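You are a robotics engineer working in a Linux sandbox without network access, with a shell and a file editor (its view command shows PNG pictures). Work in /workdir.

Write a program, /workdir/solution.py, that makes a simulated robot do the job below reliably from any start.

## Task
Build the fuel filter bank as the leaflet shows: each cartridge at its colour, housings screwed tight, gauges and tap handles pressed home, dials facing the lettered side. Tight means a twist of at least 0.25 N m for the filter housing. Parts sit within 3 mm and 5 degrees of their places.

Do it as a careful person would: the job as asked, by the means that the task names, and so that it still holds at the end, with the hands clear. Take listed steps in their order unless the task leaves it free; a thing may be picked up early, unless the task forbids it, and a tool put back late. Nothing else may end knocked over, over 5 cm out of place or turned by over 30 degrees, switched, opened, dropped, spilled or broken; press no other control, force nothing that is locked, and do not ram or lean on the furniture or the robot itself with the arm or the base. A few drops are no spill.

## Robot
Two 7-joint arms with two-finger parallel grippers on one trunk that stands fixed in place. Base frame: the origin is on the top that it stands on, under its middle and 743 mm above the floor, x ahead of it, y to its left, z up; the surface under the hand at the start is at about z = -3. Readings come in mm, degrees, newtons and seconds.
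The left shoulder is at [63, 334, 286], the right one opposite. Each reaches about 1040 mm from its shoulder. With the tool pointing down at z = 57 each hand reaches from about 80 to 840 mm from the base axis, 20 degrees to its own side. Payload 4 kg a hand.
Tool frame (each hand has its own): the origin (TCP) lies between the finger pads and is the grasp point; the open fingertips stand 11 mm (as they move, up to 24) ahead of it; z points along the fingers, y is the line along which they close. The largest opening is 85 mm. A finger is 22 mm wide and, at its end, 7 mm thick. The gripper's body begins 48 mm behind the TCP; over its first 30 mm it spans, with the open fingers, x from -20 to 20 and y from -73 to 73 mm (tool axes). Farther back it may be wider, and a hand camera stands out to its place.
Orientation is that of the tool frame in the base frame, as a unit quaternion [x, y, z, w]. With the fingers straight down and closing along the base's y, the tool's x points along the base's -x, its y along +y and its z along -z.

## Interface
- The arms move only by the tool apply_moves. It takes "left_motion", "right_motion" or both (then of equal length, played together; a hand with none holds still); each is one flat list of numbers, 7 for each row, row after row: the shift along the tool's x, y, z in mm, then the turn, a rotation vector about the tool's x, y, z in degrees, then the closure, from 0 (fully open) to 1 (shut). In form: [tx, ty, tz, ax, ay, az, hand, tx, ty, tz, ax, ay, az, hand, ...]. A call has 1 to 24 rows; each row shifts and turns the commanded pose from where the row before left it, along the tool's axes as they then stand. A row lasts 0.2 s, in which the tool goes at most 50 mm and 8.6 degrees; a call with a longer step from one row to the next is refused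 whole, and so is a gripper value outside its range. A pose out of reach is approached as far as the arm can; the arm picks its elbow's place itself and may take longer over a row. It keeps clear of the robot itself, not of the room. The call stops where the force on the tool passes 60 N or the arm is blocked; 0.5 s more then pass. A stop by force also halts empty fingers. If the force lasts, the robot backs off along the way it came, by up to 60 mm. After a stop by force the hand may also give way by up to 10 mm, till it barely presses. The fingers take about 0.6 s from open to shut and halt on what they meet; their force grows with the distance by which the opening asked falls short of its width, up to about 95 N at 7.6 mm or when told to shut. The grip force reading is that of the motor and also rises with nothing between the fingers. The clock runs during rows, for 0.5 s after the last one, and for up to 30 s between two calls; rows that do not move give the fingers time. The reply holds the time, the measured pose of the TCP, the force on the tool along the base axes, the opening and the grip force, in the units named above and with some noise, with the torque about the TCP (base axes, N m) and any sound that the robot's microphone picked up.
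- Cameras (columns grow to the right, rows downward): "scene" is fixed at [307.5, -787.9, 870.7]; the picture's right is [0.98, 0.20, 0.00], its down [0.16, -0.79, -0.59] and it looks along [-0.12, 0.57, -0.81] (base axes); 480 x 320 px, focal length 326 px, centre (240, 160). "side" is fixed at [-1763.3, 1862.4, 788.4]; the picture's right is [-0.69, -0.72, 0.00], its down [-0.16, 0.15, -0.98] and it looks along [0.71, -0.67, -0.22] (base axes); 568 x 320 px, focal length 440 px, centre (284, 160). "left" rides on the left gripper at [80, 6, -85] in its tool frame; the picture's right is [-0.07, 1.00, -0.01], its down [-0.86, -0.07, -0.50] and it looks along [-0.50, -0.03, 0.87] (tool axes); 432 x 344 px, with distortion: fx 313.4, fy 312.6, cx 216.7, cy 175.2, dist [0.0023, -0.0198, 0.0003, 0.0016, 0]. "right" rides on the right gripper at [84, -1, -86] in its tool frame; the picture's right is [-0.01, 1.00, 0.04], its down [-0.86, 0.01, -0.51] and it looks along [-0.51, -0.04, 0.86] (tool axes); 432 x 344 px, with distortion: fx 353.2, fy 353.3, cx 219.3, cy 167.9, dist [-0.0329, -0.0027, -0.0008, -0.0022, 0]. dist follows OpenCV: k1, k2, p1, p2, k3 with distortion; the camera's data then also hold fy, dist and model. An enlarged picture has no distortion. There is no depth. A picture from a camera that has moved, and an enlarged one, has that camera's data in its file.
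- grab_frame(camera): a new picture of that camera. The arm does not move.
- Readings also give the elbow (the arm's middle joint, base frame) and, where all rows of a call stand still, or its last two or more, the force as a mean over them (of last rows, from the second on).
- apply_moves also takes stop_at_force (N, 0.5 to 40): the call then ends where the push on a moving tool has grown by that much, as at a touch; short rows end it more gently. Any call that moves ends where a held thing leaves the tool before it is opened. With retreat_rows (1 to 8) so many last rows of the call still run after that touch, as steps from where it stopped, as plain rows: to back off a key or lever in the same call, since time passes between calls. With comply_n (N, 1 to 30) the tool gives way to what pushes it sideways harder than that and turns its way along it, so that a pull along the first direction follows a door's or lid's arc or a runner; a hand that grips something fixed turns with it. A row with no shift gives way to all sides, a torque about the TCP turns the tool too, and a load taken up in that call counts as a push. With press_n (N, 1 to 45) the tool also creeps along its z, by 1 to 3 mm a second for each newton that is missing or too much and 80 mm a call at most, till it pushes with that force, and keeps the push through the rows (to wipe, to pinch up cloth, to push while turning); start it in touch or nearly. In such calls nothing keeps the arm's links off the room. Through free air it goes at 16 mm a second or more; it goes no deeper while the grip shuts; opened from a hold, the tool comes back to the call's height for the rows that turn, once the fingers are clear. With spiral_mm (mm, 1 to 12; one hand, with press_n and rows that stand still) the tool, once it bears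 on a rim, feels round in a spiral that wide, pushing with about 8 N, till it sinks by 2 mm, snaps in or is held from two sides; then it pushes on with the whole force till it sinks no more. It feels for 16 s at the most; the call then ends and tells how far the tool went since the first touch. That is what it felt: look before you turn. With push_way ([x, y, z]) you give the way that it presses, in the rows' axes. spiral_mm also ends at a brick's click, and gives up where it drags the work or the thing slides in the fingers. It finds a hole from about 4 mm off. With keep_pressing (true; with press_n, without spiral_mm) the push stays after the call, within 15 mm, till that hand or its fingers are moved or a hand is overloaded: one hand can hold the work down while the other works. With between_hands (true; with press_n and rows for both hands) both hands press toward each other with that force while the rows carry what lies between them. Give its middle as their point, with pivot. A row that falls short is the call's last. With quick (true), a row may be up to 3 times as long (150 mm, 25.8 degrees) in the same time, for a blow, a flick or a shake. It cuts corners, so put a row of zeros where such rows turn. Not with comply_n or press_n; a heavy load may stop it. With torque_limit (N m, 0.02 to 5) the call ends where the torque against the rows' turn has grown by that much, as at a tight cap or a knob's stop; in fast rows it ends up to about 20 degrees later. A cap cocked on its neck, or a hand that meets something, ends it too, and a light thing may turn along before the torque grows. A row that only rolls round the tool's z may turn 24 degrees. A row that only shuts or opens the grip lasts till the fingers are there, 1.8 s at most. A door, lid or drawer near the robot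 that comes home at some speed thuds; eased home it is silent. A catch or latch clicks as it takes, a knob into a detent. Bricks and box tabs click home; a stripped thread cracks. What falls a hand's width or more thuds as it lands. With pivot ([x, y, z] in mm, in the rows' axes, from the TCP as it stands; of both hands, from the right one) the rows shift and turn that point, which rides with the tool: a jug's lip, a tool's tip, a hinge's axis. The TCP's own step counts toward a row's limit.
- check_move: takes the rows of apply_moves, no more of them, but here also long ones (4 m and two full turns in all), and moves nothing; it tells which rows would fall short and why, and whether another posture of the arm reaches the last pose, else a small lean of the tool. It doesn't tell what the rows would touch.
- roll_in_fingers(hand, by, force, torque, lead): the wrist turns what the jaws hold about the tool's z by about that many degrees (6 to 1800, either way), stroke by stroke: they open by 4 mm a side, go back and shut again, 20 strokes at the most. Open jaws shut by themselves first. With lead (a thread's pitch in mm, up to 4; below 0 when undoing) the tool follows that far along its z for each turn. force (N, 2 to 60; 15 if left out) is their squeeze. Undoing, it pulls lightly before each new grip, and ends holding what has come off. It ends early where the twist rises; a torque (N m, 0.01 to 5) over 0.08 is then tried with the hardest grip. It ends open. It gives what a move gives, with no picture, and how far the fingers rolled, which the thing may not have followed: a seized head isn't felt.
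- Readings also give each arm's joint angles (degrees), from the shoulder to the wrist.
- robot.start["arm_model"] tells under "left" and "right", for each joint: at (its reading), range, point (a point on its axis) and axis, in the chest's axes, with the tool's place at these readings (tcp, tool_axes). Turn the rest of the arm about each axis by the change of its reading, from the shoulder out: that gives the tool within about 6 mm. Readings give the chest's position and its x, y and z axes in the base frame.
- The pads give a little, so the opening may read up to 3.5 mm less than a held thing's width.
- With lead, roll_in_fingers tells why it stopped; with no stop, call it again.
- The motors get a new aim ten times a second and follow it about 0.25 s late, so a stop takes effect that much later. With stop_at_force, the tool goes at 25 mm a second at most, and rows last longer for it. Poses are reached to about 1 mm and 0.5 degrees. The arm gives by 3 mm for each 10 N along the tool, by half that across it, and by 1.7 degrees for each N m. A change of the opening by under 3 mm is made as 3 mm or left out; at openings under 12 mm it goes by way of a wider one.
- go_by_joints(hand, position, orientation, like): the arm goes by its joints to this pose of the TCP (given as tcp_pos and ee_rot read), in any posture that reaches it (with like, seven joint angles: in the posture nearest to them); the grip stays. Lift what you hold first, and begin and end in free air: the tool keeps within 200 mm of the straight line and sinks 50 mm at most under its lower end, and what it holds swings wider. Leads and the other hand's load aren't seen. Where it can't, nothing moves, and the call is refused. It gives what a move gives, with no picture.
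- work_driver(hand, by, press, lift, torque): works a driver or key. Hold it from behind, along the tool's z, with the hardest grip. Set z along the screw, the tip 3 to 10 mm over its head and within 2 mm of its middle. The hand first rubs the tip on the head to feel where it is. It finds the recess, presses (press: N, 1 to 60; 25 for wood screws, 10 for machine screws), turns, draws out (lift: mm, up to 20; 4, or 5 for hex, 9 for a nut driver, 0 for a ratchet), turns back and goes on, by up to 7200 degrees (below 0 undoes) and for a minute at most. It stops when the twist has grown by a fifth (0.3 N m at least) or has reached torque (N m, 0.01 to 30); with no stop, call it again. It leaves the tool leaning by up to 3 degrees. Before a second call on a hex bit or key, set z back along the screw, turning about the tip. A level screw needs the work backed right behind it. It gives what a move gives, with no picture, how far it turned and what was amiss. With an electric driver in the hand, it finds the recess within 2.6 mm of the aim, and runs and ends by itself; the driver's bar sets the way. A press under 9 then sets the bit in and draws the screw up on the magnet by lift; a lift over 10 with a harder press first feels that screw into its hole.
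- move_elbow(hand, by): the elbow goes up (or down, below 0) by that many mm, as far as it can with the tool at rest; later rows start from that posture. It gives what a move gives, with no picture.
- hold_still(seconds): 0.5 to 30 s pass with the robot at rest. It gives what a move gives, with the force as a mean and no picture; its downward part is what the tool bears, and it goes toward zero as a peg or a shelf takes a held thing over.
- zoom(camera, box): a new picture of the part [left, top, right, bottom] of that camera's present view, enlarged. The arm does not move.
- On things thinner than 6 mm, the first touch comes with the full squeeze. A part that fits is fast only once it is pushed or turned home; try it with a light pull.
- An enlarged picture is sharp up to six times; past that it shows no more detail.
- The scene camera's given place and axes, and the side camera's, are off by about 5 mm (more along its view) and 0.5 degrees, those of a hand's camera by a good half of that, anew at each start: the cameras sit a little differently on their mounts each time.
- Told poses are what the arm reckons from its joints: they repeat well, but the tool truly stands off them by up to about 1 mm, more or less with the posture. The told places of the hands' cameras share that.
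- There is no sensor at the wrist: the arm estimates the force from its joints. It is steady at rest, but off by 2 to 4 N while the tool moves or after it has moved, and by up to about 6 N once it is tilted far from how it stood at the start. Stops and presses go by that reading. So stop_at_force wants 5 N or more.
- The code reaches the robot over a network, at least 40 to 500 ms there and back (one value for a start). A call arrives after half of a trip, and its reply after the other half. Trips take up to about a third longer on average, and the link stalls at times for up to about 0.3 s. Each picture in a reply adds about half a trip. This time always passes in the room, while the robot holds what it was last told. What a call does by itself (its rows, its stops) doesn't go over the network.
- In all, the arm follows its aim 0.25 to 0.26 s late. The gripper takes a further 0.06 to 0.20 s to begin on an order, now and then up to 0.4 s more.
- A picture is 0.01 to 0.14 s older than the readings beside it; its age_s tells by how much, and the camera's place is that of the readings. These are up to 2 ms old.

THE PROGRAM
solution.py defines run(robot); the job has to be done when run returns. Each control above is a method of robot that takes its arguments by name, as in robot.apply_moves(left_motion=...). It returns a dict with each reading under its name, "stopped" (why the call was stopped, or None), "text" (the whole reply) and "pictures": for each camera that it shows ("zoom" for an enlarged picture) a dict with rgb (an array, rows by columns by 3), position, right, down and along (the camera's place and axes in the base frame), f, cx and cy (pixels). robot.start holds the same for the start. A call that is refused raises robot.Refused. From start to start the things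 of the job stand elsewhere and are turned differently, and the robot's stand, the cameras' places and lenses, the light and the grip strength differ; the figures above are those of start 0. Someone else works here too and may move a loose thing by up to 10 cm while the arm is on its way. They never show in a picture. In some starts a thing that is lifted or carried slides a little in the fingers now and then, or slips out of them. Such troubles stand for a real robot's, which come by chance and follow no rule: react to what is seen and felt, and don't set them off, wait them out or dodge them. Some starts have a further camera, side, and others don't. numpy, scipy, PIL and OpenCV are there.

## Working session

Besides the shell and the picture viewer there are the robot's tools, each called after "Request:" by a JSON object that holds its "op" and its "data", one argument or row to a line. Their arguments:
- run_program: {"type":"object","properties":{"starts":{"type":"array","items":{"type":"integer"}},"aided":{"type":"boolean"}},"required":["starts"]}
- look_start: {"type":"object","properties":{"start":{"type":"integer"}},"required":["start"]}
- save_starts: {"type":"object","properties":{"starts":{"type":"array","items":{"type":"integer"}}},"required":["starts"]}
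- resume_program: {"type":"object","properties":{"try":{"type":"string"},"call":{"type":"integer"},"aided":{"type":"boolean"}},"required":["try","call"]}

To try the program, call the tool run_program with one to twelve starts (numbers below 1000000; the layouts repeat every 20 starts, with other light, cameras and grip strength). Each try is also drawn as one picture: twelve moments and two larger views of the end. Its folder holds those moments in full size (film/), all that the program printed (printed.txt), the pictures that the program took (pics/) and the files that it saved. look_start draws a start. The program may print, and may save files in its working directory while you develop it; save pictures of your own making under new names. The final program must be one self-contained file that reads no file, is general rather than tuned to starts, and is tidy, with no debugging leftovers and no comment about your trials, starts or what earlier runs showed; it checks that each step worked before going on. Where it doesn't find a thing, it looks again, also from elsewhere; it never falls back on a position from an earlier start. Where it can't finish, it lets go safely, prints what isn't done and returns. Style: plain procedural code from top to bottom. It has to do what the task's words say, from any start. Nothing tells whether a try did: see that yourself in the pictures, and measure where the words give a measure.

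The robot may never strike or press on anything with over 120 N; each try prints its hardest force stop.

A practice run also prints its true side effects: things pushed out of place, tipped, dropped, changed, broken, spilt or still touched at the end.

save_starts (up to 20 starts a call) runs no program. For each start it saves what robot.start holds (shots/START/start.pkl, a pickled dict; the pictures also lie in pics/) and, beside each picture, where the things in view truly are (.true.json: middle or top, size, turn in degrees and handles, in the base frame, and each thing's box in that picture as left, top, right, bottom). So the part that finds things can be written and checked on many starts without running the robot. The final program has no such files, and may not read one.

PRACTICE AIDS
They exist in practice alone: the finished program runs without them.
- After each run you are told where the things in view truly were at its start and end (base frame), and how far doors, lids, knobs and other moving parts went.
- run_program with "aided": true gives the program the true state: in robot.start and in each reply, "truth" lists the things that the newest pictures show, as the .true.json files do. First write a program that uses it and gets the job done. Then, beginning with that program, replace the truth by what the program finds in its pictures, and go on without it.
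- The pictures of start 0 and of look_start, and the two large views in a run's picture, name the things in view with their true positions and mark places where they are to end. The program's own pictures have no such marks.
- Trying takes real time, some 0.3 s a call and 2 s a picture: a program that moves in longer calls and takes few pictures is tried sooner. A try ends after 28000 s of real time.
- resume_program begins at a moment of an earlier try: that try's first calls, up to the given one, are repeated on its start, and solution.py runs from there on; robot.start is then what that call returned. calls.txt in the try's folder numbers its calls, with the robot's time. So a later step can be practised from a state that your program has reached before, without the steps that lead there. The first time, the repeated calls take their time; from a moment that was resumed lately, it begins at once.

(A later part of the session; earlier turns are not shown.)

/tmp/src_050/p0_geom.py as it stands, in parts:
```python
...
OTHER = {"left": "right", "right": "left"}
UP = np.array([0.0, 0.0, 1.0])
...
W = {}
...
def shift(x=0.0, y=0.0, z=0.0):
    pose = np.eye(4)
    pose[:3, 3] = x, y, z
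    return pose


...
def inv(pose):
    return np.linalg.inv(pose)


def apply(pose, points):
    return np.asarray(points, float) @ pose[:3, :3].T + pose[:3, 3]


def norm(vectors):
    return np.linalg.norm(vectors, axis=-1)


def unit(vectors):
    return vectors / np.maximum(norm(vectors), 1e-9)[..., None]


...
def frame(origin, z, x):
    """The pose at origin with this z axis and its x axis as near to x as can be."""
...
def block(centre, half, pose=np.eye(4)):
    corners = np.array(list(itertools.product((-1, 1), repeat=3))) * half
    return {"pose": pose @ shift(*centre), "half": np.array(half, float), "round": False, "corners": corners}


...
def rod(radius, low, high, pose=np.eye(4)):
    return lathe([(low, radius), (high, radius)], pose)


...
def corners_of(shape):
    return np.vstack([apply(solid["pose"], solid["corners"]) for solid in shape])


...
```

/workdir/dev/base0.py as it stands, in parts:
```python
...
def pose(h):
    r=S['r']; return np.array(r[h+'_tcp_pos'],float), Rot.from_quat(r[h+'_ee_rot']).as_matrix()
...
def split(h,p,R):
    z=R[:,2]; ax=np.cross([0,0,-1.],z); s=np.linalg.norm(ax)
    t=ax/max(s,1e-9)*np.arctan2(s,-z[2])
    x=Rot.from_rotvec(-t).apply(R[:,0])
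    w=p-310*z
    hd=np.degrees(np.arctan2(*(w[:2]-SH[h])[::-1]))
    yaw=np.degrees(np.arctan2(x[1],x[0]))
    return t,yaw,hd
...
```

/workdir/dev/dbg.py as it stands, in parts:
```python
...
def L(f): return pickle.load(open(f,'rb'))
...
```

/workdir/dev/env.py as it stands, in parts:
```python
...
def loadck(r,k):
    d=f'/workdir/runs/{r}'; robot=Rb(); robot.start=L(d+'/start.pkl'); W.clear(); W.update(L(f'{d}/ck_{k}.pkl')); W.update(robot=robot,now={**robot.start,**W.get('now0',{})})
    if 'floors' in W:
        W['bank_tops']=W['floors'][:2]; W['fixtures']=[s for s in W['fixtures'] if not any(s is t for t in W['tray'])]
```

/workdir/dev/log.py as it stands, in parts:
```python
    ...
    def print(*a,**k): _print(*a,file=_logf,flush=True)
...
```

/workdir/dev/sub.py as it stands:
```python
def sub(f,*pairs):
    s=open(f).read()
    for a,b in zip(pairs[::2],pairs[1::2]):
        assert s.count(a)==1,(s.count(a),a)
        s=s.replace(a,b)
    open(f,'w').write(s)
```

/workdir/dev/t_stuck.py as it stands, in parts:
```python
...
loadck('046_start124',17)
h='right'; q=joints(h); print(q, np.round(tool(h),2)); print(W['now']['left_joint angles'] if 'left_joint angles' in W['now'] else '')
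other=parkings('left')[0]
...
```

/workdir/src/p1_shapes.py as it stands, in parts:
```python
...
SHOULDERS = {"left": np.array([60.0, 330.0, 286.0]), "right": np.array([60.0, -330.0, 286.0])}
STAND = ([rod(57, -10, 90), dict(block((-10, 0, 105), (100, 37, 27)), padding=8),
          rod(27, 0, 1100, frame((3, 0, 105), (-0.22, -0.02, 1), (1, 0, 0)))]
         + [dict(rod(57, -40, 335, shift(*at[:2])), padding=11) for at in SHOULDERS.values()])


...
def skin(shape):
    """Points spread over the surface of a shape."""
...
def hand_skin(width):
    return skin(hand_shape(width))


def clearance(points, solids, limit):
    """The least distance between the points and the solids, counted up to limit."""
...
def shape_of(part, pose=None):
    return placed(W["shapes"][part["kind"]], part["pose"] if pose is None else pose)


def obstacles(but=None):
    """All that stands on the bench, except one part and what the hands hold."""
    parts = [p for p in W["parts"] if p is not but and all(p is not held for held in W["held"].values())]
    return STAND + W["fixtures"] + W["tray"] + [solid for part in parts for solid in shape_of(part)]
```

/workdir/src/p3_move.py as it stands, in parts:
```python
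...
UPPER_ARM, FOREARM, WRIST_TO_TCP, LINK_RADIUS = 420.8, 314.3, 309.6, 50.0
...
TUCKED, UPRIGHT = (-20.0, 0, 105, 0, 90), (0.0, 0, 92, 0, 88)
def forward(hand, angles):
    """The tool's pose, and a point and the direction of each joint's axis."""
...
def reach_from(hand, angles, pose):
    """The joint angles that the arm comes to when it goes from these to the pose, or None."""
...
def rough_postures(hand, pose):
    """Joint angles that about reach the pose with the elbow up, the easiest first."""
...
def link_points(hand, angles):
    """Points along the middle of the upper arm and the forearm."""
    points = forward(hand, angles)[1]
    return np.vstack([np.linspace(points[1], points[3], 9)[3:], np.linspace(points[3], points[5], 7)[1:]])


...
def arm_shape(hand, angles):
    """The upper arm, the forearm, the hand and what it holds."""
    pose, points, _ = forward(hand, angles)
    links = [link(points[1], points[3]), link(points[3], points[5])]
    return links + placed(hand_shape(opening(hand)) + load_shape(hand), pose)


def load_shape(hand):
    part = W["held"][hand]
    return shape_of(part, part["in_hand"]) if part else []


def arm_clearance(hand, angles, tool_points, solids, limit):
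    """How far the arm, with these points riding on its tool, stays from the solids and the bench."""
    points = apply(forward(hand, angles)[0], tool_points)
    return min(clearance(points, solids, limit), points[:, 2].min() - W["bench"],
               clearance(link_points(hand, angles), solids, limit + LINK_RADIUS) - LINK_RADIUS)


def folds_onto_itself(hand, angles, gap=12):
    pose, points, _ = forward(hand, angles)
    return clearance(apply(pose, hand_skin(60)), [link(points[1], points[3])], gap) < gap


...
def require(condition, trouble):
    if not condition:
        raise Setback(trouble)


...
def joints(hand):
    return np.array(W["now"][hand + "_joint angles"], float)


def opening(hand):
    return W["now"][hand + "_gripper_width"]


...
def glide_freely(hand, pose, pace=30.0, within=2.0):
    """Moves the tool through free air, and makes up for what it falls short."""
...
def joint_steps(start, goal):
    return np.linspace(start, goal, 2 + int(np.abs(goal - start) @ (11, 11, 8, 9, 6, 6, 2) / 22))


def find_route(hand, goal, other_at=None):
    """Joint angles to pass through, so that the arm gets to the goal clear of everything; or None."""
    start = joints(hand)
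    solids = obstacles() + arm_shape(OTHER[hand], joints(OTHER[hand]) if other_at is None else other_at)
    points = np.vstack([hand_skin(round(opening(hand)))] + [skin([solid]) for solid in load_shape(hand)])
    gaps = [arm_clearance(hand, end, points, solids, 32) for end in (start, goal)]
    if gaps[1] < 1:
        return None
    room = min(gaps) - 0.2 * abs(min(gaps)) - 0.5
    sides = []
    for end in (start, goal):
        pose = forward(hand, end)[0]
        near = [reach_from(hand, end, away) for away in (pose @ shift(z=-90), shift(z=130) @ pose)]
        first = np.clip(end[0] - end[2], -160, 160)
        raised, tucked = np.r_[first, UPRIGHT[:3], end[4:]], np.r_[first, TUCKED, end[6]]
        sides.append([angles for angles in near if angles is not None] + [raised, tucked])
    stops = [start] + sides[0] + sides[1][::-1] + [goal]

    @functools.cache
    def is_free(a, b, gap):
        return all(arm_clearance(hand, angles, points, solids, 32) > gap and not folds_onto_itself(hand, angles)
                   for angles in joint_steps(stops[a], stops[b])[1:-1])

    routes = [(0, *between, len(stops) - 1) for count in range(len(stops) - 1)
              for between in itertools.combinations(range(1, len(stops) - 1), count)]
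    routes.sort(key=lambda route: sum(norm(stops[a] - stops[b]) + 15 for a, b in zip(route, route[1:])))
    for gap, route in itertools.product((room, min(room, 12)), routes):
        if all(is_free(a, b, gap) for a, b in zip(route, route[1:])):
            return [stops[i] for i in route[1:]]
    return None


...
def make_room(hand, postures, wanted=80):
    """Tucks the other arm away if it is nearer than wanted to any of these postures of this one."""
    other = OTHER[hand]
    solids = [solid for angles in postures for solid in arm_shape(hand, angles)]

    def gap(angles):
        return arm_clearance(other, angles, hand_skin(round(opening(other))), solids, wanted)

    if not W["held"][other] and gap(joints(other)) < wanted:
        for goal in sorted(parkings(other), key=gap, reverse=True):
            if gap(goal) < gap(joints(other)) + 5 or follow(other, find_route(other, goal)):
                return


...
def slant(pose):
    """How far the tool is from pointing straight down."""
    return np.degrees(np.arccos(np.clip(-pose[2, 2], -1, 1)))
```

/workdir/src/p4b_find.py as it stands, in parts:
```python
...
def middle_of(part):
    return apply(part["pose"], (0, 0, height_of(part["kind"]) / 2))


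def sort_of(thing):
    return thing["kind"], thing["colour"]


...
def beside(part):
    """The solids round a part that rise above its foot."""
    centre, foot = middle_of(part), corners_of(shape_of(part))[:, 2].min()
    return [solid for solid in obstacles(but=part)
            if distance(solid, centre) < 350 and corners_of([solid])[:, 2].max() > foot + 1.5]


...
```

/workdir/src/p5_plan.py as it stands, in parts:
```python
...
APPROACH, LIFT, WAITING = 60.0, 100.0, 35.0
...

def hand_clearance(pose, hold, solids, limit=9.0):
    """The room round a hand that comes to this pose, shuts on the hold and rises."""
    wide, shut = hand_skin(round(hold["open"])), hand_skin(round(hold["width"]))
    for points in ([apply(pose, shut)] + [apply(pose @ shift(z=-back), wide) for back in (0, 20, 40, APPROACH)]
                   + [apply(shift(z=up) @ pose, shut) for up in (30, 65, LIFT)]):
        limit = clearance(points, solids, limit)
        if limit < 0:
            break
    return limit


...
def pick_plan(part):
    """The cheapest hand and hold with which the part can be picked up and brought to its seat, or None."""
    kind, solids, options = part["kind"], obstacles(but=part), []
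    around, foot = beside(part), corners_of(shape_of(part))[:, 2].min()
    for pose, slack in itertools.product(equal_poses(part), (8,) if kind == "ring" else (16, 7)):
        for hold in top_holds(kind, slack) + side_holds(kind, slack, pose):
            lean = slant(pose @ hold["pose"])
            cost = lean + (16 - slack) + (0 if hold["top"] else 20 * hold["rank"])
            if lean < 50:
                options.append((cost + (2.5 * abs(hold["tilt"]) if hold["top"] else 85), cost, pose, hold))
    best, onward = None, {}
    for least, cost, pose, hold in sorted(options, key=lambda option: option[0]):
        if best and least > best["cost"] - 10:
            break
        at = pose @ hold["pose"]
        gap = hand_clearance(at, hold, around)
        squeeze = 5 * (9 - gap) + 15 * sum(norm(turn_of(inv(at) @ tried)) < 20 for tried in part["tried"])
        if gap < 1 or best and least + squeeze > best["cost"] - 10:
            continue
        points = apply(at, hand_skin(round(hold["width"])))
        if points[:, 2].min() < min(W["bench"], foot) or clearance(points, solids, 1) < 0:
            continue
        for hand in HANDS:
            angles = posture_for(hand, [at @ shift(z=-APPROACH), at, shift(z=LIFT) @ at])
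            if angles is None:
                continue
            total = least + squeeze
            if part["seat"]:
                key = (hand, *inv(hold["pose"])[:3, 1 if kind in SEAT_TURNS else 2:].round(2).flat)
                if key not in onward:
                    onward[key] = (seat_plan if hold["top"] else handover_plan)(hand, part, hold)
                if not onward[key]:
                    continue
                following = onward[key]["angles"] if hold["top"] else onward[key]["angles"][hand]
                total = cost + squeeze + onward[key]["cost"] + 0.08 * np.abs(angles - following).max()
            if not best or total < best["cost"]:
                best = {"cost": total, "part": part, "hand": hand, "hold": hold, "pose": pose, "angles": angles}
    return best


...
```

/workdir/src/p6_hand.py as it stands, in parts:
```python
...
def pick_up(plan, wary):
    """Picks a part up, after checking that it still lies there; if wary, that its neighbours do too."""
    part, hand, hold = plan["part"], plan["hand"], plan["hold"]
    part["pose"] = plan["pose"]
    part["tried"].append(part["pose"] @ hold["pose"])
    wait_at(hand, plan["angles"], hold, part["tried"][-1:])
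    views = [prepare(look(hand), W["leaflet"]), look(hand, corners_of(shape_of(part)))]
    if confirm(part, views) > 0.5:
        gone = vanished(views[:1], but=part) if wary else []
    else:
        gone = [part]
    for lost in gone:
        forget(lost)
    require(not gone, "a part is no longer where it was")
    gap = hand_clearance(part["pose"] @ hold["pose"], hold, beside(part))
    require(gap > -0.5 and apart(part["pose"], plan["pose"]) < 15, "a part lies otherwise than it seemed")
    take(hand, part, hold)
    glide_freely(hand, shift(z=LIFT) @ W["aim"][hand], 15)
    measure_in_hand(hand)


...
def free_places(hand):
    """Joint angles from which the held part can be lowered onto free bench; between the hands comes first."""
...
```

```bash
cd /workdir && cp -r src /tmp/src_056 && cat dev/sub.py && grep -n "arm_clearance\|LIFT" src/*.py && cat > /tmp/ed.py <<'E'
exec(open('/workdir/dev/sub.py').read())
sub('/workdir/src/p3_move.py',
'''    """How far the arm, with these points riding on its tool, stays from the solids and the bench."""
    points = apply(forward(hand, angles)[0], tool_points)
    return min(clearance(points, solids, limit), points[:, 2].min() - W["bench"],
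               clearance(link_points(hand, angles), solids, limit + LINK_RADIUS) - LINK_RADIUS)
''',
'''    """How far the arm, with these points riding on its tool, stays from the solids."""
    return min(clearance(apply(forward(hand, angles)[0], tool_points), solids, limit),
               clearance(link_points(hand, angles), solids, limit + LINK_RADIUS) - LINK_RADIUS)


def bench_top():
    return [block((0, 0, W["bench"] - 200), (2000, 2000, 200))]
''',
'''    solids = obstacles() + arm_shape(OTHER[hand], joints(OTHER[hand]) if other_at is None else other_at)
    points = np.vstack([hand_skin(round(opening(hand)))] + [skin([solid]) for solid in load_shape(hand)])
    gaps = [arm_clearance(hand, end, points, solids, 32) for end in (start, goal)]
    if gaps[1] < 1:
        return None
    room = min(gaps) - 0.2 * abs(min(gaps)) - 0.5
    sides = []
''',
'''    solids = obstacles() + bench_top() + arm_shape(OTHER[hand], joints(OTHER[hand]) if other_at is None else other_at)
    points = np.vstack([hand_skin(round(opening(hand)))] + [skin([solid]) for solid in load_shape(hand)])
    if arm_clearance(hand, goal, points, solids, 32) < 1:
        return None

    def room_by(group):
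        gap = min(arm_clearance(hand, end, points, group, 32) for end in (start, goal))
        return gap - 0.2 * abs(gap) - 0.5

    # Only what is close to the arm at one of the ends may be passed as closely on the way.
    room, close, distant = room_by(solids), [], []
    for solid in solids:
        (close if room < 12 and room_by([solid]) < 12 else distant).append(solid)
    sides = []
''',
'''        return all(arm_clearance(hand, angles, points, solids, 32) > gap and not folds_onto_itself(hand, angles)
                   for angles in joint_steps(stops[a], stops[b])[1:-1])
''',
'''        return all(arm_clearance(hand, angles, points, distant, 32) > gap and not folds_onto_itself(hand, angles)
                   and (not close or arm_clearance(hand, angles, points, close, 32) > room)
                   for angles in joint_steps(stops[a], stops[b])[1:-1])
''',
'''itertools.product((room, min(room, 12)), routes)''','''itertools.product((max(room, 12), 12, np.clip(room, 2, 12)), routes)''',
'''    solids = [solid for angles in postures for solid in arm_shape(hand, angles)]
''','''    solids = bench_top() + [solid for angles in postures for solid in arm_shape(hand, angles)]
''')
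sub('/workdir/src/p5_plan.py',
'''def hand_clearance(pose, hold, solids, limit=9.0):''',
'''def lifted(pose, height=LIFT):
    """Where a hand rises to from this pose: straight up, or away from an arm's column too if it is beside one."""
    out = min(((pose[:3, 3] - shoulder)[:2] for shoulder in SHOULDERS.values()), key=norm)
    return shift(*unit(out) * (0.4 * height if norm(out) < 120 else 0), height) @ pose


def hand_clearance(pose, hold, solids, limit=9.0):''',
'''[apply(shift(z=up) @ pose, shut) for up in (30, 65, LIFT)]''','''[apply(lifted(pose, up), shut) for up in (30, 65, LIFT)]''',
'''at, shift(z=LIFT) @ at])''','''at, lifted(at)])''')
sub('/workdir/src/p6_hand.py','''glide_freely(hand, shift(z=LIFT) @ W["aim"][hand], 15)''','''glide_freely(hand, lifted(W["aim"][hand]), 15)''')
E
python3 /tmp/ed.py; diff -r /tmp/src_056 src | head -90; ls -d runs/04[67]_* runs/033_* runs/030_* runs/040_*| tr '\n' ' '
```

```text
def sub(f,*pairs):
    s=open(f).read()
    for a,b in zip(pairs[::2],pairs[1::2]):
        assert s.count(a)==1,(s.count(a),a)
        s=s.replace(a,b)
    open(f,'w').write(s)
src/p3_move.py:85:def arm_clearance(hand, angles, tool_points, solids, limit):
src/p3_move.py:234:    gaps = [arm_clearance(hand, end, points, solids, 32) for end in (start, goal)]
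src/p3_move.py:249:        return all(arm_clearance(hand, angles, points, solids, 32) > gap and not folds_onto_itself(hand, angles)
src/p3_move.py:306:        return arm_clearance(other, angles, hand_skin(round(opening(other))), solids, wanted)
src/p5_plan.py:29:APPROACH, LIFT, WAITING = 60.0, 100.0, 35.0
src/p5_plan.py:97:                   + [apply(shift(z=up) @ pose, shut) for up in (30, 65, LIFT)]):
src/p5_plan.py:202:            angles = posture_for(hand, [at @ shift(z=-APPROACH), at, shift(z=LIFT) @ at])
src/p6_hand.py:168:    glide_freely(hand, shift(z=LIFT) @ W["aim"][hand], 15)
diff -r /tmp/src_056/p3_move.py src/p3_move.py
86,88c86,87
<     """How far the arm, with these points riding on its tool, stays from the solids and the bench."""
<     points = apply(forward(hand, angles)[0], tool_points)
<     return min(clearance(points, solids, limit), points[:, 2].min() - W["bench"],
---
>     """How far the arm, with these points riding on its tool, stays from the solids."""
>     return min(clearance(apply(forward(hand, angles)[0], tool_points), solids, limit),
91a91,94
> def bench_top():
>     return [block((0, 0, W["bench"] - 200), (2000, 2000, 200))]
> 
> 
232c235
<     solids = obstacles() + arm_shape(OTHER[hand], joints(OTHER[hand]) if other_at is None else other_at)
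---
>     solids = obstacles() + bench_top() + arm_shape(OTHER[hand], joints(OTHER[hand]) if other_at is None else other_at)
234,235c237
<     gaps = [arm_clearance(hand, end, points, solids, 32) for end in (start, goal)]
<     if gaps[1] < 1:
---
>     if arm_clearance(hand, goal, points, solids, 32) < 1:
237c239,247
<     room = min(gaps) - 0.2 * abs(min(gaps)) - 0.5
---
> 
>     def room_by(group):
>         gap = min(arm_clearance(hand, end, points, group, 32) for end in (start, goal))
>         return gap - 0.2 * abs(gap) - 0.5
> 
>     # Only what is close to the arm at one of the ends may be passed as closely on the way.
>     room, close, distant = room_by(solids), [], []
>     for solid in solids:
>         (close if room < 12 and room_by([solid]) < 12 else distant).append(solid)
249c259,260
<         return all(arm_clearance(hand, angles, points, solids, 32) > gap and not folds_onto_itself(hand, angles)
---
>         return all(arm_clearance(hand, angles, points, distant, 32) > gap and not folds_onto_itself(hand, angles)
>                    and (not close or arm_clearance(hand, angles, points, close, 32) > room)
255c266
<     for gap, route in itertools.product((room, min(room, 12)), routes):
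---
>     for gap, route in itertools.product((max(room, 12), 12, np.clip(room, 2, 12)), routes):
303c314
<     solids = [solid for angles in postures for solid in arm_shape(hand, angles)]
---
>     solids = bench_top() + [solid for angles in postures for solid in arm_shape(hand, angles)]
diff -r /tmp/src_056/p5_plan.py src/p5_plan.py
92a93,98
> def lifted(pose, height=LIFT):
>     """Where a hand rises to from this pose: straight up, or away from an arm's column too if it is beside one."""
>     out = min(((pose[:3, 3] - shoulder)[:2] for shoulder in SHOULDERS.values()), key=norm)
>     return shift(*unit(out) * (0.4 * height if norm(out) < 120 else 0), height) @ pose
> 
> 
97c103
<                    + [apply(shift(z=up) @ pose, shut) for up in (30, 65, LIFT)]):
---
>                    + [apply(lifted(pose, up), shut) for up in (30, 65, LIFT)]):
202c208
<             angles = posture_for(hand, [at @ shift(z=-APPROACH), at, shift(z=LIFT) @ at])
---
>             angles = posture_for(hand, [at @ shift(z=-APPROACH), at, lifted(at)])
diff -r /tmp/src_056/p6_hand.py src/p6_hand.py
168c168
<     glide_freely(hand, shift(z=LIFT) @ W["aim"][hand], 15)
---
>     glide_freely(hand, lifted(W["aim"][hand]), 15)
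runs/030_start41 runs/030_start43 runs/030_start45 runs/030_start46 runs/030_start47 runs/030_start49 runs/030_start50 runs/030_start51 runs/030_start59 runs/033_start52 runs/033_start53 runs/033_start54 runs/033_start56 runs/033_start57 runs/033_start58 runs/033_start64 runs/033_start65 runs/033_start71 runs/040_start103 runs/040_start106 runs/040_start109 runs/040_start111 runs/040_start116 runs/040_start117 runs/040_start118 runs/040_start119 runs/046_start108 runs/046_start110 runs/046_start112 runs/046_start113 runs/046_start115 runs/046_start124 runs/046_start126 runs/047_start140 runs/047_start141 runs/047_start142 runs/047_start143 runs/047_start145 runs/047_start147 runs/047_start149 runs/047_start151 
```

```bash
cd /workdir && cat > /tmp/t4.py <<'E'
exec(open('/workdir/dev/env.py').read())
seen={}
for d in sorted(glob.glob('/workdir/runs/0[3-5]*_start*/ck_0.pkl'))[::-1]:
    r=d.split('/')[-2]; n=int(r.split('start')[1])%20
    if n in seen: continue
    seen[n]=r
for n in sorted(seen):
    w=L(f'/workdir/runs/{seen[n]}/ck_0.pkl'); W.clear(); W.update(w)
    ds=sorted((round(min(norm((middle_of(p)-s)[:2]) for s in SHOULDERS.values())),p['kind'],round(corners_of(shape_of(p))[:,2].min()-W['bench'])) for p in W['parts'])
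    print(n,seen[n],np.round(W['bank'][:2,3]),ds[:3],'tray:',[d for d in ds if d[2]>5][:1])
E
python3 /tmp/t4.py
```

```text
0 056_start180 [272. -41.] [(146, 'ring', 17), (163, 'ring', 17), (203, 'ring', 17)] tray: [(146, 'ring', 17)]
1 049_start161 [ 288. -116.] [(102, 'plug', 0), (116, 'handle', 0), (180, 'handle', 0)] tray: [(194, 'ring', 17)]
2 056_start182 [ 294. -209.] [(154, 'handle', 0), (162, 'plug', 0), (174, 'housing', -1)] tray: [(297, 'plug', 6)]
3 056_start183 [281. -49.] [(114, 'cartridge', 0), (129, 'handle', 0), (177, 'ring', 16)] tray: [(177, 'ring', 16)]
4 046_start124 [257.  27.] [(147, 'ring', 17), (152, 'ring', 17), (161, 'handle', 0)] tray: [(147, 'ring', 17)]
5 047_start145 [258.  -7.] [(90, 'plug', 0), (128, 'ring', 17), (145, 'ring', 17)] tray: [(128, 'ring', 17)]
6 056_start186 [289. 306.] [(195, 'ring', 17), (232, 'ring', 17), (277, 'ring', 17)] tray: [(195, 'ring', 17)]
7 047_start147 [291.   5.] [(125, 'plug', 0), (133, 'ring', 18), (167, 'ring', 18)] tray: [(133, 'ring', 18)]
8 056_start188 [301.  66.] [(105, 'handle', 0), (142, 'ring', 18), (149, 'ring', 18)] tray: [(142, 'ring', 18)]
9 047_start149 [259.  16.] [(112, 'handle', 0), (112, 'handle', 0), (147, 'cartridge', 0)] tray: [(161, 'ring', 16)]
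10 046_start110 [254. 154.] [(160, 'ring', 18), (174, 'handle', 0), (190, 'ring', 18)] tray: [(160, 'ring', 18)]
11 056_start191 [ 263. -341.] [(234, 'handle', 0), (264, 'plug', 0), (268, 'plug', 0)] tray: [(295, 'tube', 9)]
12 046_start112 [288. -75.] [(130, 'plug', 0), (177, 'plug', 0), (191, 'cartridge', 0)] tray: [(242, 'ring', 17)]
13 046_start113 [276.  -4.] [(113, 'handle', 0), (119, 'plug', 0), (169, 'plug', 0)] tray: [(169, 'ring', 17)]
14 033_start54 [279. -95.] [(99, 'plug', 0), (116, 'handle', 0), (219, 'cartridge', 0)] tray: [(245, 'ring', 18)]
15 049_start175 [286. -81.] [(91, 'handle', 0), (151, 'plug', 10), (179, 'ring', 18)] tray: [(151, 'plug', 10)]
16 040_start116 [287. -16.] [(101, 'handle', 0), (140, 'ring', 17), (142, 'ring', 17)] tray: [(140, 'ring', 17)]
17 056_start197 [282. -94.] [(129, 'plug', 0), (149, 'handle', 0), (165, 'handle', 0)] tray: [(181, 'ring', 15)]
18 040_start118 [286. -88.] [(107, 'handle', -2), (110, 'plug', 0), (190, 'plug', 0)] tray: [(206, 'ring', 17)]
19 056_start199 [248. 356.] [(170, 'handle', 0), (171, 'plug', 0), (250, 'cartridge', 0)] tray: [(278, 'ring', 17)]
```

```bash
cd /workdir && cat > /tmp/t5.py <<'E'
import sys
exec(open('/workdir/dev/env.py').read().replace('/workdir/src',sys.argv[1]))
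loadck('056_start186',5)
d='/workdir/runs/056_start186/views/'
part,pose=L(d+'0361.part'); v=L(d+'0373.pkl'); at=shift(z=-100)@v['tool']
W['parts']=[p for p in W['parts'] if p['done'] or p['kind']!='tube']+[part]
part['in_hand']=inv(at)@pose; part['hold']={'open':33,'width':17}; W['held']['left']=part
s=v['arms'][0]; el=apply(s['pose'],(0,0,s['half'][2]-45))
opts=[a for a in (reach_from('left',a,v['tool']) for a in rough_postures('left',v['tool'])) if a is not None]
a=min(opts,key=lambda a:norm(forward('left',a)[1][3]-el)+10*(a[5]<0)+10*(a[1]<0)); print(np.round(a),np.round(forward('left',a)[1][3]-el))
W['now']['left_joint angles']=a; W['now']['left_gripper_width']=17.2; W['now']['right_joint angles']=np.r_[-10,TUCKED,0]
pts=np.vstack([hand_skin(17)]+[skin([s]) for s in load_shape('left')])
print('start gaps: stand',arm_clearance('left',a,pts,STAND,99),'others',arm_clearance('left',a,pts,obstacles()[5:],99))
for g in itertools.islice(free_places('left'),2):
    t=time.time(); r=find_route('left',g); t=time.time()-t
    print('goal',np.round(forward('left',g)[0][:3,3]),'legs',r and [np.round(forward('left',q)[0][:3,3]) for q in r],round(t,2))
    way=[q for p0,p1 in zip([a]+r,r) for q in joint_steps(p0,p1)]
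    gaps=[arm_clearance('left',q,pts,obstacles()[5:],99) for q in way]; k=np.argmin(gaps); print('  min gap',gaps[k],np.round(forward('left',way[k])[0][:3,3]))
    print([tuple(np.round(forward('left',q)[0][:3,3]).astype(int).tolist()) for q in way[::8]])
E
python3 /tmp/t5.py /tmp/src_056; python3 /tmp/t5.py /workdir/src
```

```text
[-48.  32.   0. 132.  -7.  61.  -3.] [-3.  3. -0.]
start gaps: stand -8.652730550411846 others 62.50489912441725
goal [400. 107.  81.] legs [array([400., 107.,  81.])] 0.15
  min gap -7.454683808991147 [273. 286. 101.]
[(148, 377, 120), (199, 345, 111), (246, 309, 104), (288, 271, 99), (326, 230, 94), (357, 188, 90), (383, 145, 85)]
goal [418.  99.  81.] legs [array([418.,  99.,  81.])] 0.17
  min gap -7.245510289041893 [311. 322.  92.]
[(148, 377, 120), (189, 376, 112), (231, 367, 104), (272, 349, 97), (311, 322, 92), (346, 287, 87), (376, 244, 84), (399, 193, 81), (414, 137, 81)]
[-48.  32.   0. 132.  -7.  61.  -3.] [-3.  3. -0.]
start gaps: stand -8.652730550411846 others 62.50489912441725
goal [400. 107.  81.] legs [array([148., 377., 250.]), array([400., 107.,  81.])] 0.42
  min gap 55.511395674123 [400. 107.  81.]
[(148, 377, 120), (153, 381, 165), (153, 380, 213), (154, 374, 248), (200, 346, 230), (242, 316, 215), (280, 283, 200), (314, 250, 186), (343, 216, 170), (367, 185, 151), (384, 155, 130), (396, 128, 105)]
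goal [418.  99.  81.] legs [array([148., 377., 250.]), array([418.,  99.,  81.])] 0.41
  min gap 41.94417255944584 [337. 300. 175.]
[(148, 377, 120), (153, 381, 165), (153, 380, 213), (153, 377, 249), (192, 376, 236), (232, 367, 222), (271, 351, 207), (308, 327, 191), (341, 296, 173), (369, 259, 154), (392, 217, 134), (408, 170, 112), (417, 119, 90)]
```

```bash
cd /workdir && cp /tmp/src_056/p5_plan.py /tmp/src_056/p6_hand.py src/ && cat > /tmp/ed.py <<'E'
exec(open('/workdir/dev/sub.py').read())
sub('/workdir/src/p5_plan.py',
'''def hand_clearance(pose, hold, solids, limit=9.0):
    """The room round a hand that comes to this pose, shuts on the hold and rises."""
    wide, shut = hand_skin(round(hold["open"])), hand_skin(round(hold["width"]))
''',
'''def lift_for(part):
    """The shift that lifts a part: straight up, but from right beside an arm's column away from that too."""
    points, around = skin(shape_of(part)), beside(part)
    if clearance(points, COLUMNS, 10) < 10:
        outward = unit(min(((middle_of(part) - at) * (1, 1, 0) for at in SHOULDERS.values()), key=norm))
        around = [solid for solid in around if all(solid is not column for column in COLUMNS)]
        for lift in (LIFT * (UP + slope * outward) for slope in (0.4, 0.2)):
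            if all(clearance(points + share * lift, around, 1) > 0 for share in (0.15, 0.3, 0.5, 0.75, 1)):
                return lift
    return LIFT * UP


def hand_clearance(pose, hold, solids, lift=LIFT * UP):
    """The room, up to 9 mm, round a hand that comes to this pose, shuts on the hold and rises."""
    wide, shut, limit = hand_skin(round(hold["open"])), hand_skin(round(hold["width"])), 9.0
''',
'''[apply(shift(z=up) @ pose, shut) for up in (30, 65, LIFT)]''','''[apply(pose, shut) + share * lift for share in (0.3, 0.65, 1)]''',
'''    around, foot = beside(part), corners_of(shape_of(part))[:, 2].min()
''','''    around, foot, lift = beside(part), corners_of(shape_of(part))[:, 2].min(), lift_for(part)
''',
'''gap = hand_clearance(at, hold, around)''','''gap = hand_clearance(at, hold, around, lift)''',
'''at, shift(z=LIFT) @ at])''','''at, shift(*lift) @ at])''',
'''                best = {"cost": total, "part": part, "hand": hand, "hold": hold, "pose": pose, "angles": angles}
''','''                best = {"cost": total, "part": part, "hand": hand, "hold": hold, "pose": pose, "angles": angles,
                        "lift": lift}
''')
sub('/workdir/src/p6_hand.py','''glide_freely(hand, shift(z=LIFT) @ W["aim"][hand], 15)''','''glide_freely(hand, shift(*plan["lift"]) @ W["aim"][hand], 15)''',
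'''hold, beside(part))
    require(gap > -0.5''','''hold, beside(part), plan["lift"])
    require(gap > -0.5''')
sub('/workdir/src/p1_shapes.py','''STAND = ([rod(57, -10, 90), dict(block((-10, 0, 105), (100, 37, 27)), padding=8),
          rod(27, 0, 1100, frame((3, 0, 105), (-0.22, -0.02, 1), (1, 0, 0)))]
         + [dict(rod(57, -40, 335, shift(*at[:2])), padding=11) for at in SHOULDERS.values()])
''','''COLUMNS = [dict(rod(57, -40, 335, shift(*at[:2])), padding=11) for at in SHOULDERS.values()]
STAND = [rod(57, -10, 90), dict(block((-10, 0, 105), (100, 37, 27)), padding=8),
         rod(27, 0, 1100, frame((3, 0, 105), (-0.22, -0.02, 1), (1, 0, 0)))] + COLUMNS
''')
E
python3 /tmp/ed.py; grep -n "hand_clearance" src/*.py; cat > /tmp/t6.py <<'E'
exec(open('/workdir/dev/env.py').read())
seen={}
for d in sorted(glob.glob('/workdir/runs/0[3-5]*_start*/ck_0.pkl'))[::-1]:
    r=d.split('/')[-2]; n=int(r.split('start')[1])%20
    seen.setdefault(n,r)
for n in sorted(seen):
    try:
        loadck(seen[n],0); print(n,[(p['kind'],np.round(lift_for(p))) for p in W['parts'] if norm(lift_for(p)[:2])>0],end='; ')
    except Exception as e: print(n,'ERR',repr(e),end='; ')
print()
for r,k,v in (('056_start199',15,1412),('056_start186',5,361)):
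    loadck(r,k); part,pose=L(f'/workdir/runs/{r}/views/{v:04d}.part'); part['pose']=pose; part['tried']=[]
    W['parts']=[p for p in W['parts'] if p['done'] or sort_of(p)!=sort_of(part)]+[part]
    for seat in (part['seat'],None):
        part['seat']=seat; t=time.time(); p=pick_plan(part); print(r,np.round(lift_for(part)),p and (p['hand'],round(p['cost']),round(slant(p['pose']@p['hold']['pose']))),round(time.time()-t,1))
E
python3 /tmp/t6.py; sed -n 1140,1160p runs/056_start197/log.txt | cut -c1-200
```

```text
src/p5_plan.py:105:def hand_clearance(pose, hold, solids, lift=LIFT * UP):
src/p5_plan.py:206:        gap = hand_clearance(at, hold, around, lift)
src/p5_plan.py:250:        if all(hand_clearance(pose, hold, solids) > 0.5 for pose in poses):
src/p6_hand.py:165:    gap = hand_clearance(part["pose"] @ hold["pose"], hold, beside(part), plan["lift"])
src/p6_hand.py:223:            if slant(goal) < 55 and hand_clearance(goal, part["hold"], solids) > 5:
0 []; 1 []; 2 []; 3 []; 4 []; 5 []; 6 []; 7 []; 8 []; 9 []; 10 []; 11 []; 12 []; 13 []; 14 []; 15 []; 16 []; 17 []; 18 []; 19 []; 
056_start199 [ 40.   5. 100.] ('right', 225, 45) 1.4
056_start199 [ 40.   5. 100.] ('left', 152, 30) 0.1
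056_start186 [ 38.  13. 100.] ('left', 147, 45) 0.4
056_start186 [ 38.  13. 100.] ('left', 130, 45) 0.2
   #1012 t2173.1 go_by l  p[253.2, 363.1, 400.8] F[-0.8, -0.4, 0.3] M[0.06, 0.01, -0.09] w85.2 g0.0  
   #1013 t2180.9 go_by r  p[444.0, -166.6, 283.1] F[0.7, -1.5, 0.8] M[0.31, -0.04, 0.03] w44.9 g0.0  
   #1014 t2188.5 go_by r  p[115.7, 226.3, 82.7] F[2.4, -1.1, 0.6] M[0.09, 0.24, 0.15] w44.9 g0.1  
   #1015 t2189.6 apply r  p[115.8, 226.2, 82.7] F[2.5, -1.1, 0.6] M[0.09, 0.22, 0.15] w64.8 g0.1  
   #1016 t2190.7 hold_ r {'seconds': 0.5} p[115.8, 226.2, 82.7] F[2.5, -1.2, 0.6] M[0.11, 0.22, 0.15] w64.8 g0.1  
  LOG confirm housing [117. 251.  17.] [0.92] [ 1.5 -0.2  0.2] [ 0. -0.  0.]
   #1019 t2193.4 apply r {'stop_at_force': 8} p[117.7, 233.5, 54.1] F[0.5, -2.4, 2.0] M[0.26, -0.04, 0.12] w64.8 g0.0  
   #1020 t2195.3 apply r {'stop_at_force': 8} p[118.1, 241.8, 25.4] F[0.3, -1.0, 1.7] M[0.07, -0.04, -0.04] w64.8 g0.1  
   #1021 t2196.2 apply r  p[118.0, 241.8, 25.8] F[0.2, -0.9, 1.7] M[0.04, -0.05, -0.06] w64.8 g0.1  
   #1022 t2197.3 hold_ r {'seconds': 0.5} p[118.0, 241.8, 25.7] F[0.2, -0.9, 1.7] M[0.05, -0.04, -0.06] w64.8 g0.1  
   #1023 t2198.4 apply r  p[117.9, 241.8, 25.8] F[0.2, -1.2, 1.8] M[0.09, -0.04, -0.05] w48.0 g19.6  
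   #1024 t2200.4 apply r  p[121.0, 238.2, 122.2] F[4.3, -3.8, -3.3] M[-0.03, -0.19, -0.12] w48.0 g19.3  
   #1025 t2201.3 apply r  p[120.9, 239.4, 123.1] F[7.8, -8.5, -4.3] M[-0.11, -0.3, -0.17] w48.0 g19.2  
   #1026 t2202.2 apply r  p[121.1, 240.2, 123.6] F[12.0, -10.8, -5.4] M[-0.35, -0.3, -0.41] w48.0 g19.7  
Setback with a housing: the right hand touches something.
   #1027 t2203.3 hold_ r {'seconds': 0.5} p[121.1, 240.2, 123.6] F[11.6, -9.1, -6.3] M[-0.39, -0.33, -0.41] w48.0 g19.2  
   #1028 t2206.0 go_by l  p[186.8, 479.7, 400.0] F[-1.1, -0.4, 0.2] M[0.15, -0.18, -0.04] w85.2 g0.2  
   #1029 t2216.6 go_by r  p[424.9, -17.8, 86.3] F[0.1, 0.9, 3.2] M[0.04, -0.22, -0.3] w48.0 g19.7  
   #1030 t2220.3 apply r {'stop_at_force': 8} p[425.2, -17.2, 27.5] F[-0.9, -2.7, 4.8] M[0.6, -0.39, -0.06] w48.0 g20.1 STOP stopped in row 13 (right hand): the force on the tool changed by as much as
   #1031 t2221.3 apply r  p[425.2, -17.3, 27.5] F[-0.9, -2.9, 4.0] M[0.64, -0.37, -0.09] w61.2 g0.0  
   #1032 t2222.8 apply r  p[424.8, -2.3, 86.0] F[0.2, -0.9, 3.5] M[0.25, -0.16, -0.17] w61.2 g0.1  
```

```bash
cd /workdir && cat dev/final.py && python3 dev/final.py && python3 -c "import ast,sys;ast.parse(open('solution.py').read())" && (python3 -m pyflakes solution.py 2>/dev/null; true) && awk 'length>120{print FILENAME": "FNR": "length}' solution.py; grep -n "log(\|note(\|note_part\|open(\|pickle\|import \|truth\|start [0-9]" solution.py; diff dev/solution_050.py solution.py | grep -c . ; python3 - <<'E'
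import re,ast
s=open('/workdir/solution.py').read()
print('triple blanks',len(re.findall(r'\n\n\n\n',s)))
t=ast.parse(s); names=[n.name for n in t.body if isinstance(n,ast.FunctionDef)]
print('unused',[n for n in names if len(re.findall(r'\b'+n+r'\b',s))<2], 'dups',{n for n in names if names.count(n)>1})
consts=[x.id for n in t.body if isinstance(n,ast.Assign) for tg in n.targets for x in ast.walk(tg) if isinstance(x,ast.Name)]
print('unused consts',[n for n in consts if len(re.findall(r'\b'+n+r'\b',s))<2])
print([ (i+1) for i,l in enumerate(s.split('\n')) if l.startswith('def ') and s.split('\n')[i-2]!='' and not s.split('\n')[i-2].startswith('#') and not s.split('\n')[i-1].startswith('@')])
E
cp solution.py dev/solution_060.py; rm -rf /tmp/src_060; cp -r src /tmp/src_060
```

```text
# builds the tidy solution.py from src
import glob,re,sys
text="\n\n\n".join(open(f).read().strip("\n") for f in sorted(glob.glob('/workdir/src/p*.py')))+"\n"
text=text.replace('''        if shares:
            log("still"''','''        log("still"''').replace("                kept = values, shares\n","")
text="".join(l for l in text.splitlines(True) if not re.match(r'\s*(log|note|note_part)\(',l))
out=sys.argv[1] if len(sys.argv)>1 else '/workdir/solution.py'
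open(out,'w').write(text); compile(text,out,'exec')
for i,l in enumerate(text.splitlines(),1):
    if len(l)>120: print(i,len(l),l)
print(len(text.splitlines()),'lines')
2319 lines
5:import contextlib
6:import functools
7:import itertools
9:import cv2
10:import numpy as np
11:from scipy.spatial.transform import Rotation
836:# Ranges of log(red / green), log(blue / green) and log brightness, all measured against the bench's grey.
857:    red, green, blue = np.log(cv2.GaussianBlur(view["rgb"].astype(np.float32), (0, 0), 0.8) + 8).transpose(2, 0, 1)
884:    specks = cv2.cornerMinEigenVal(np.log(view["rgb"][..., 1].astype(np.float32) + 20), 5)
1247:# The way in which each label's log(red / green) and log(blue / green) differ from grey.
177
triple blanks 0
unused [] dups set()
unused consts []
[]
```

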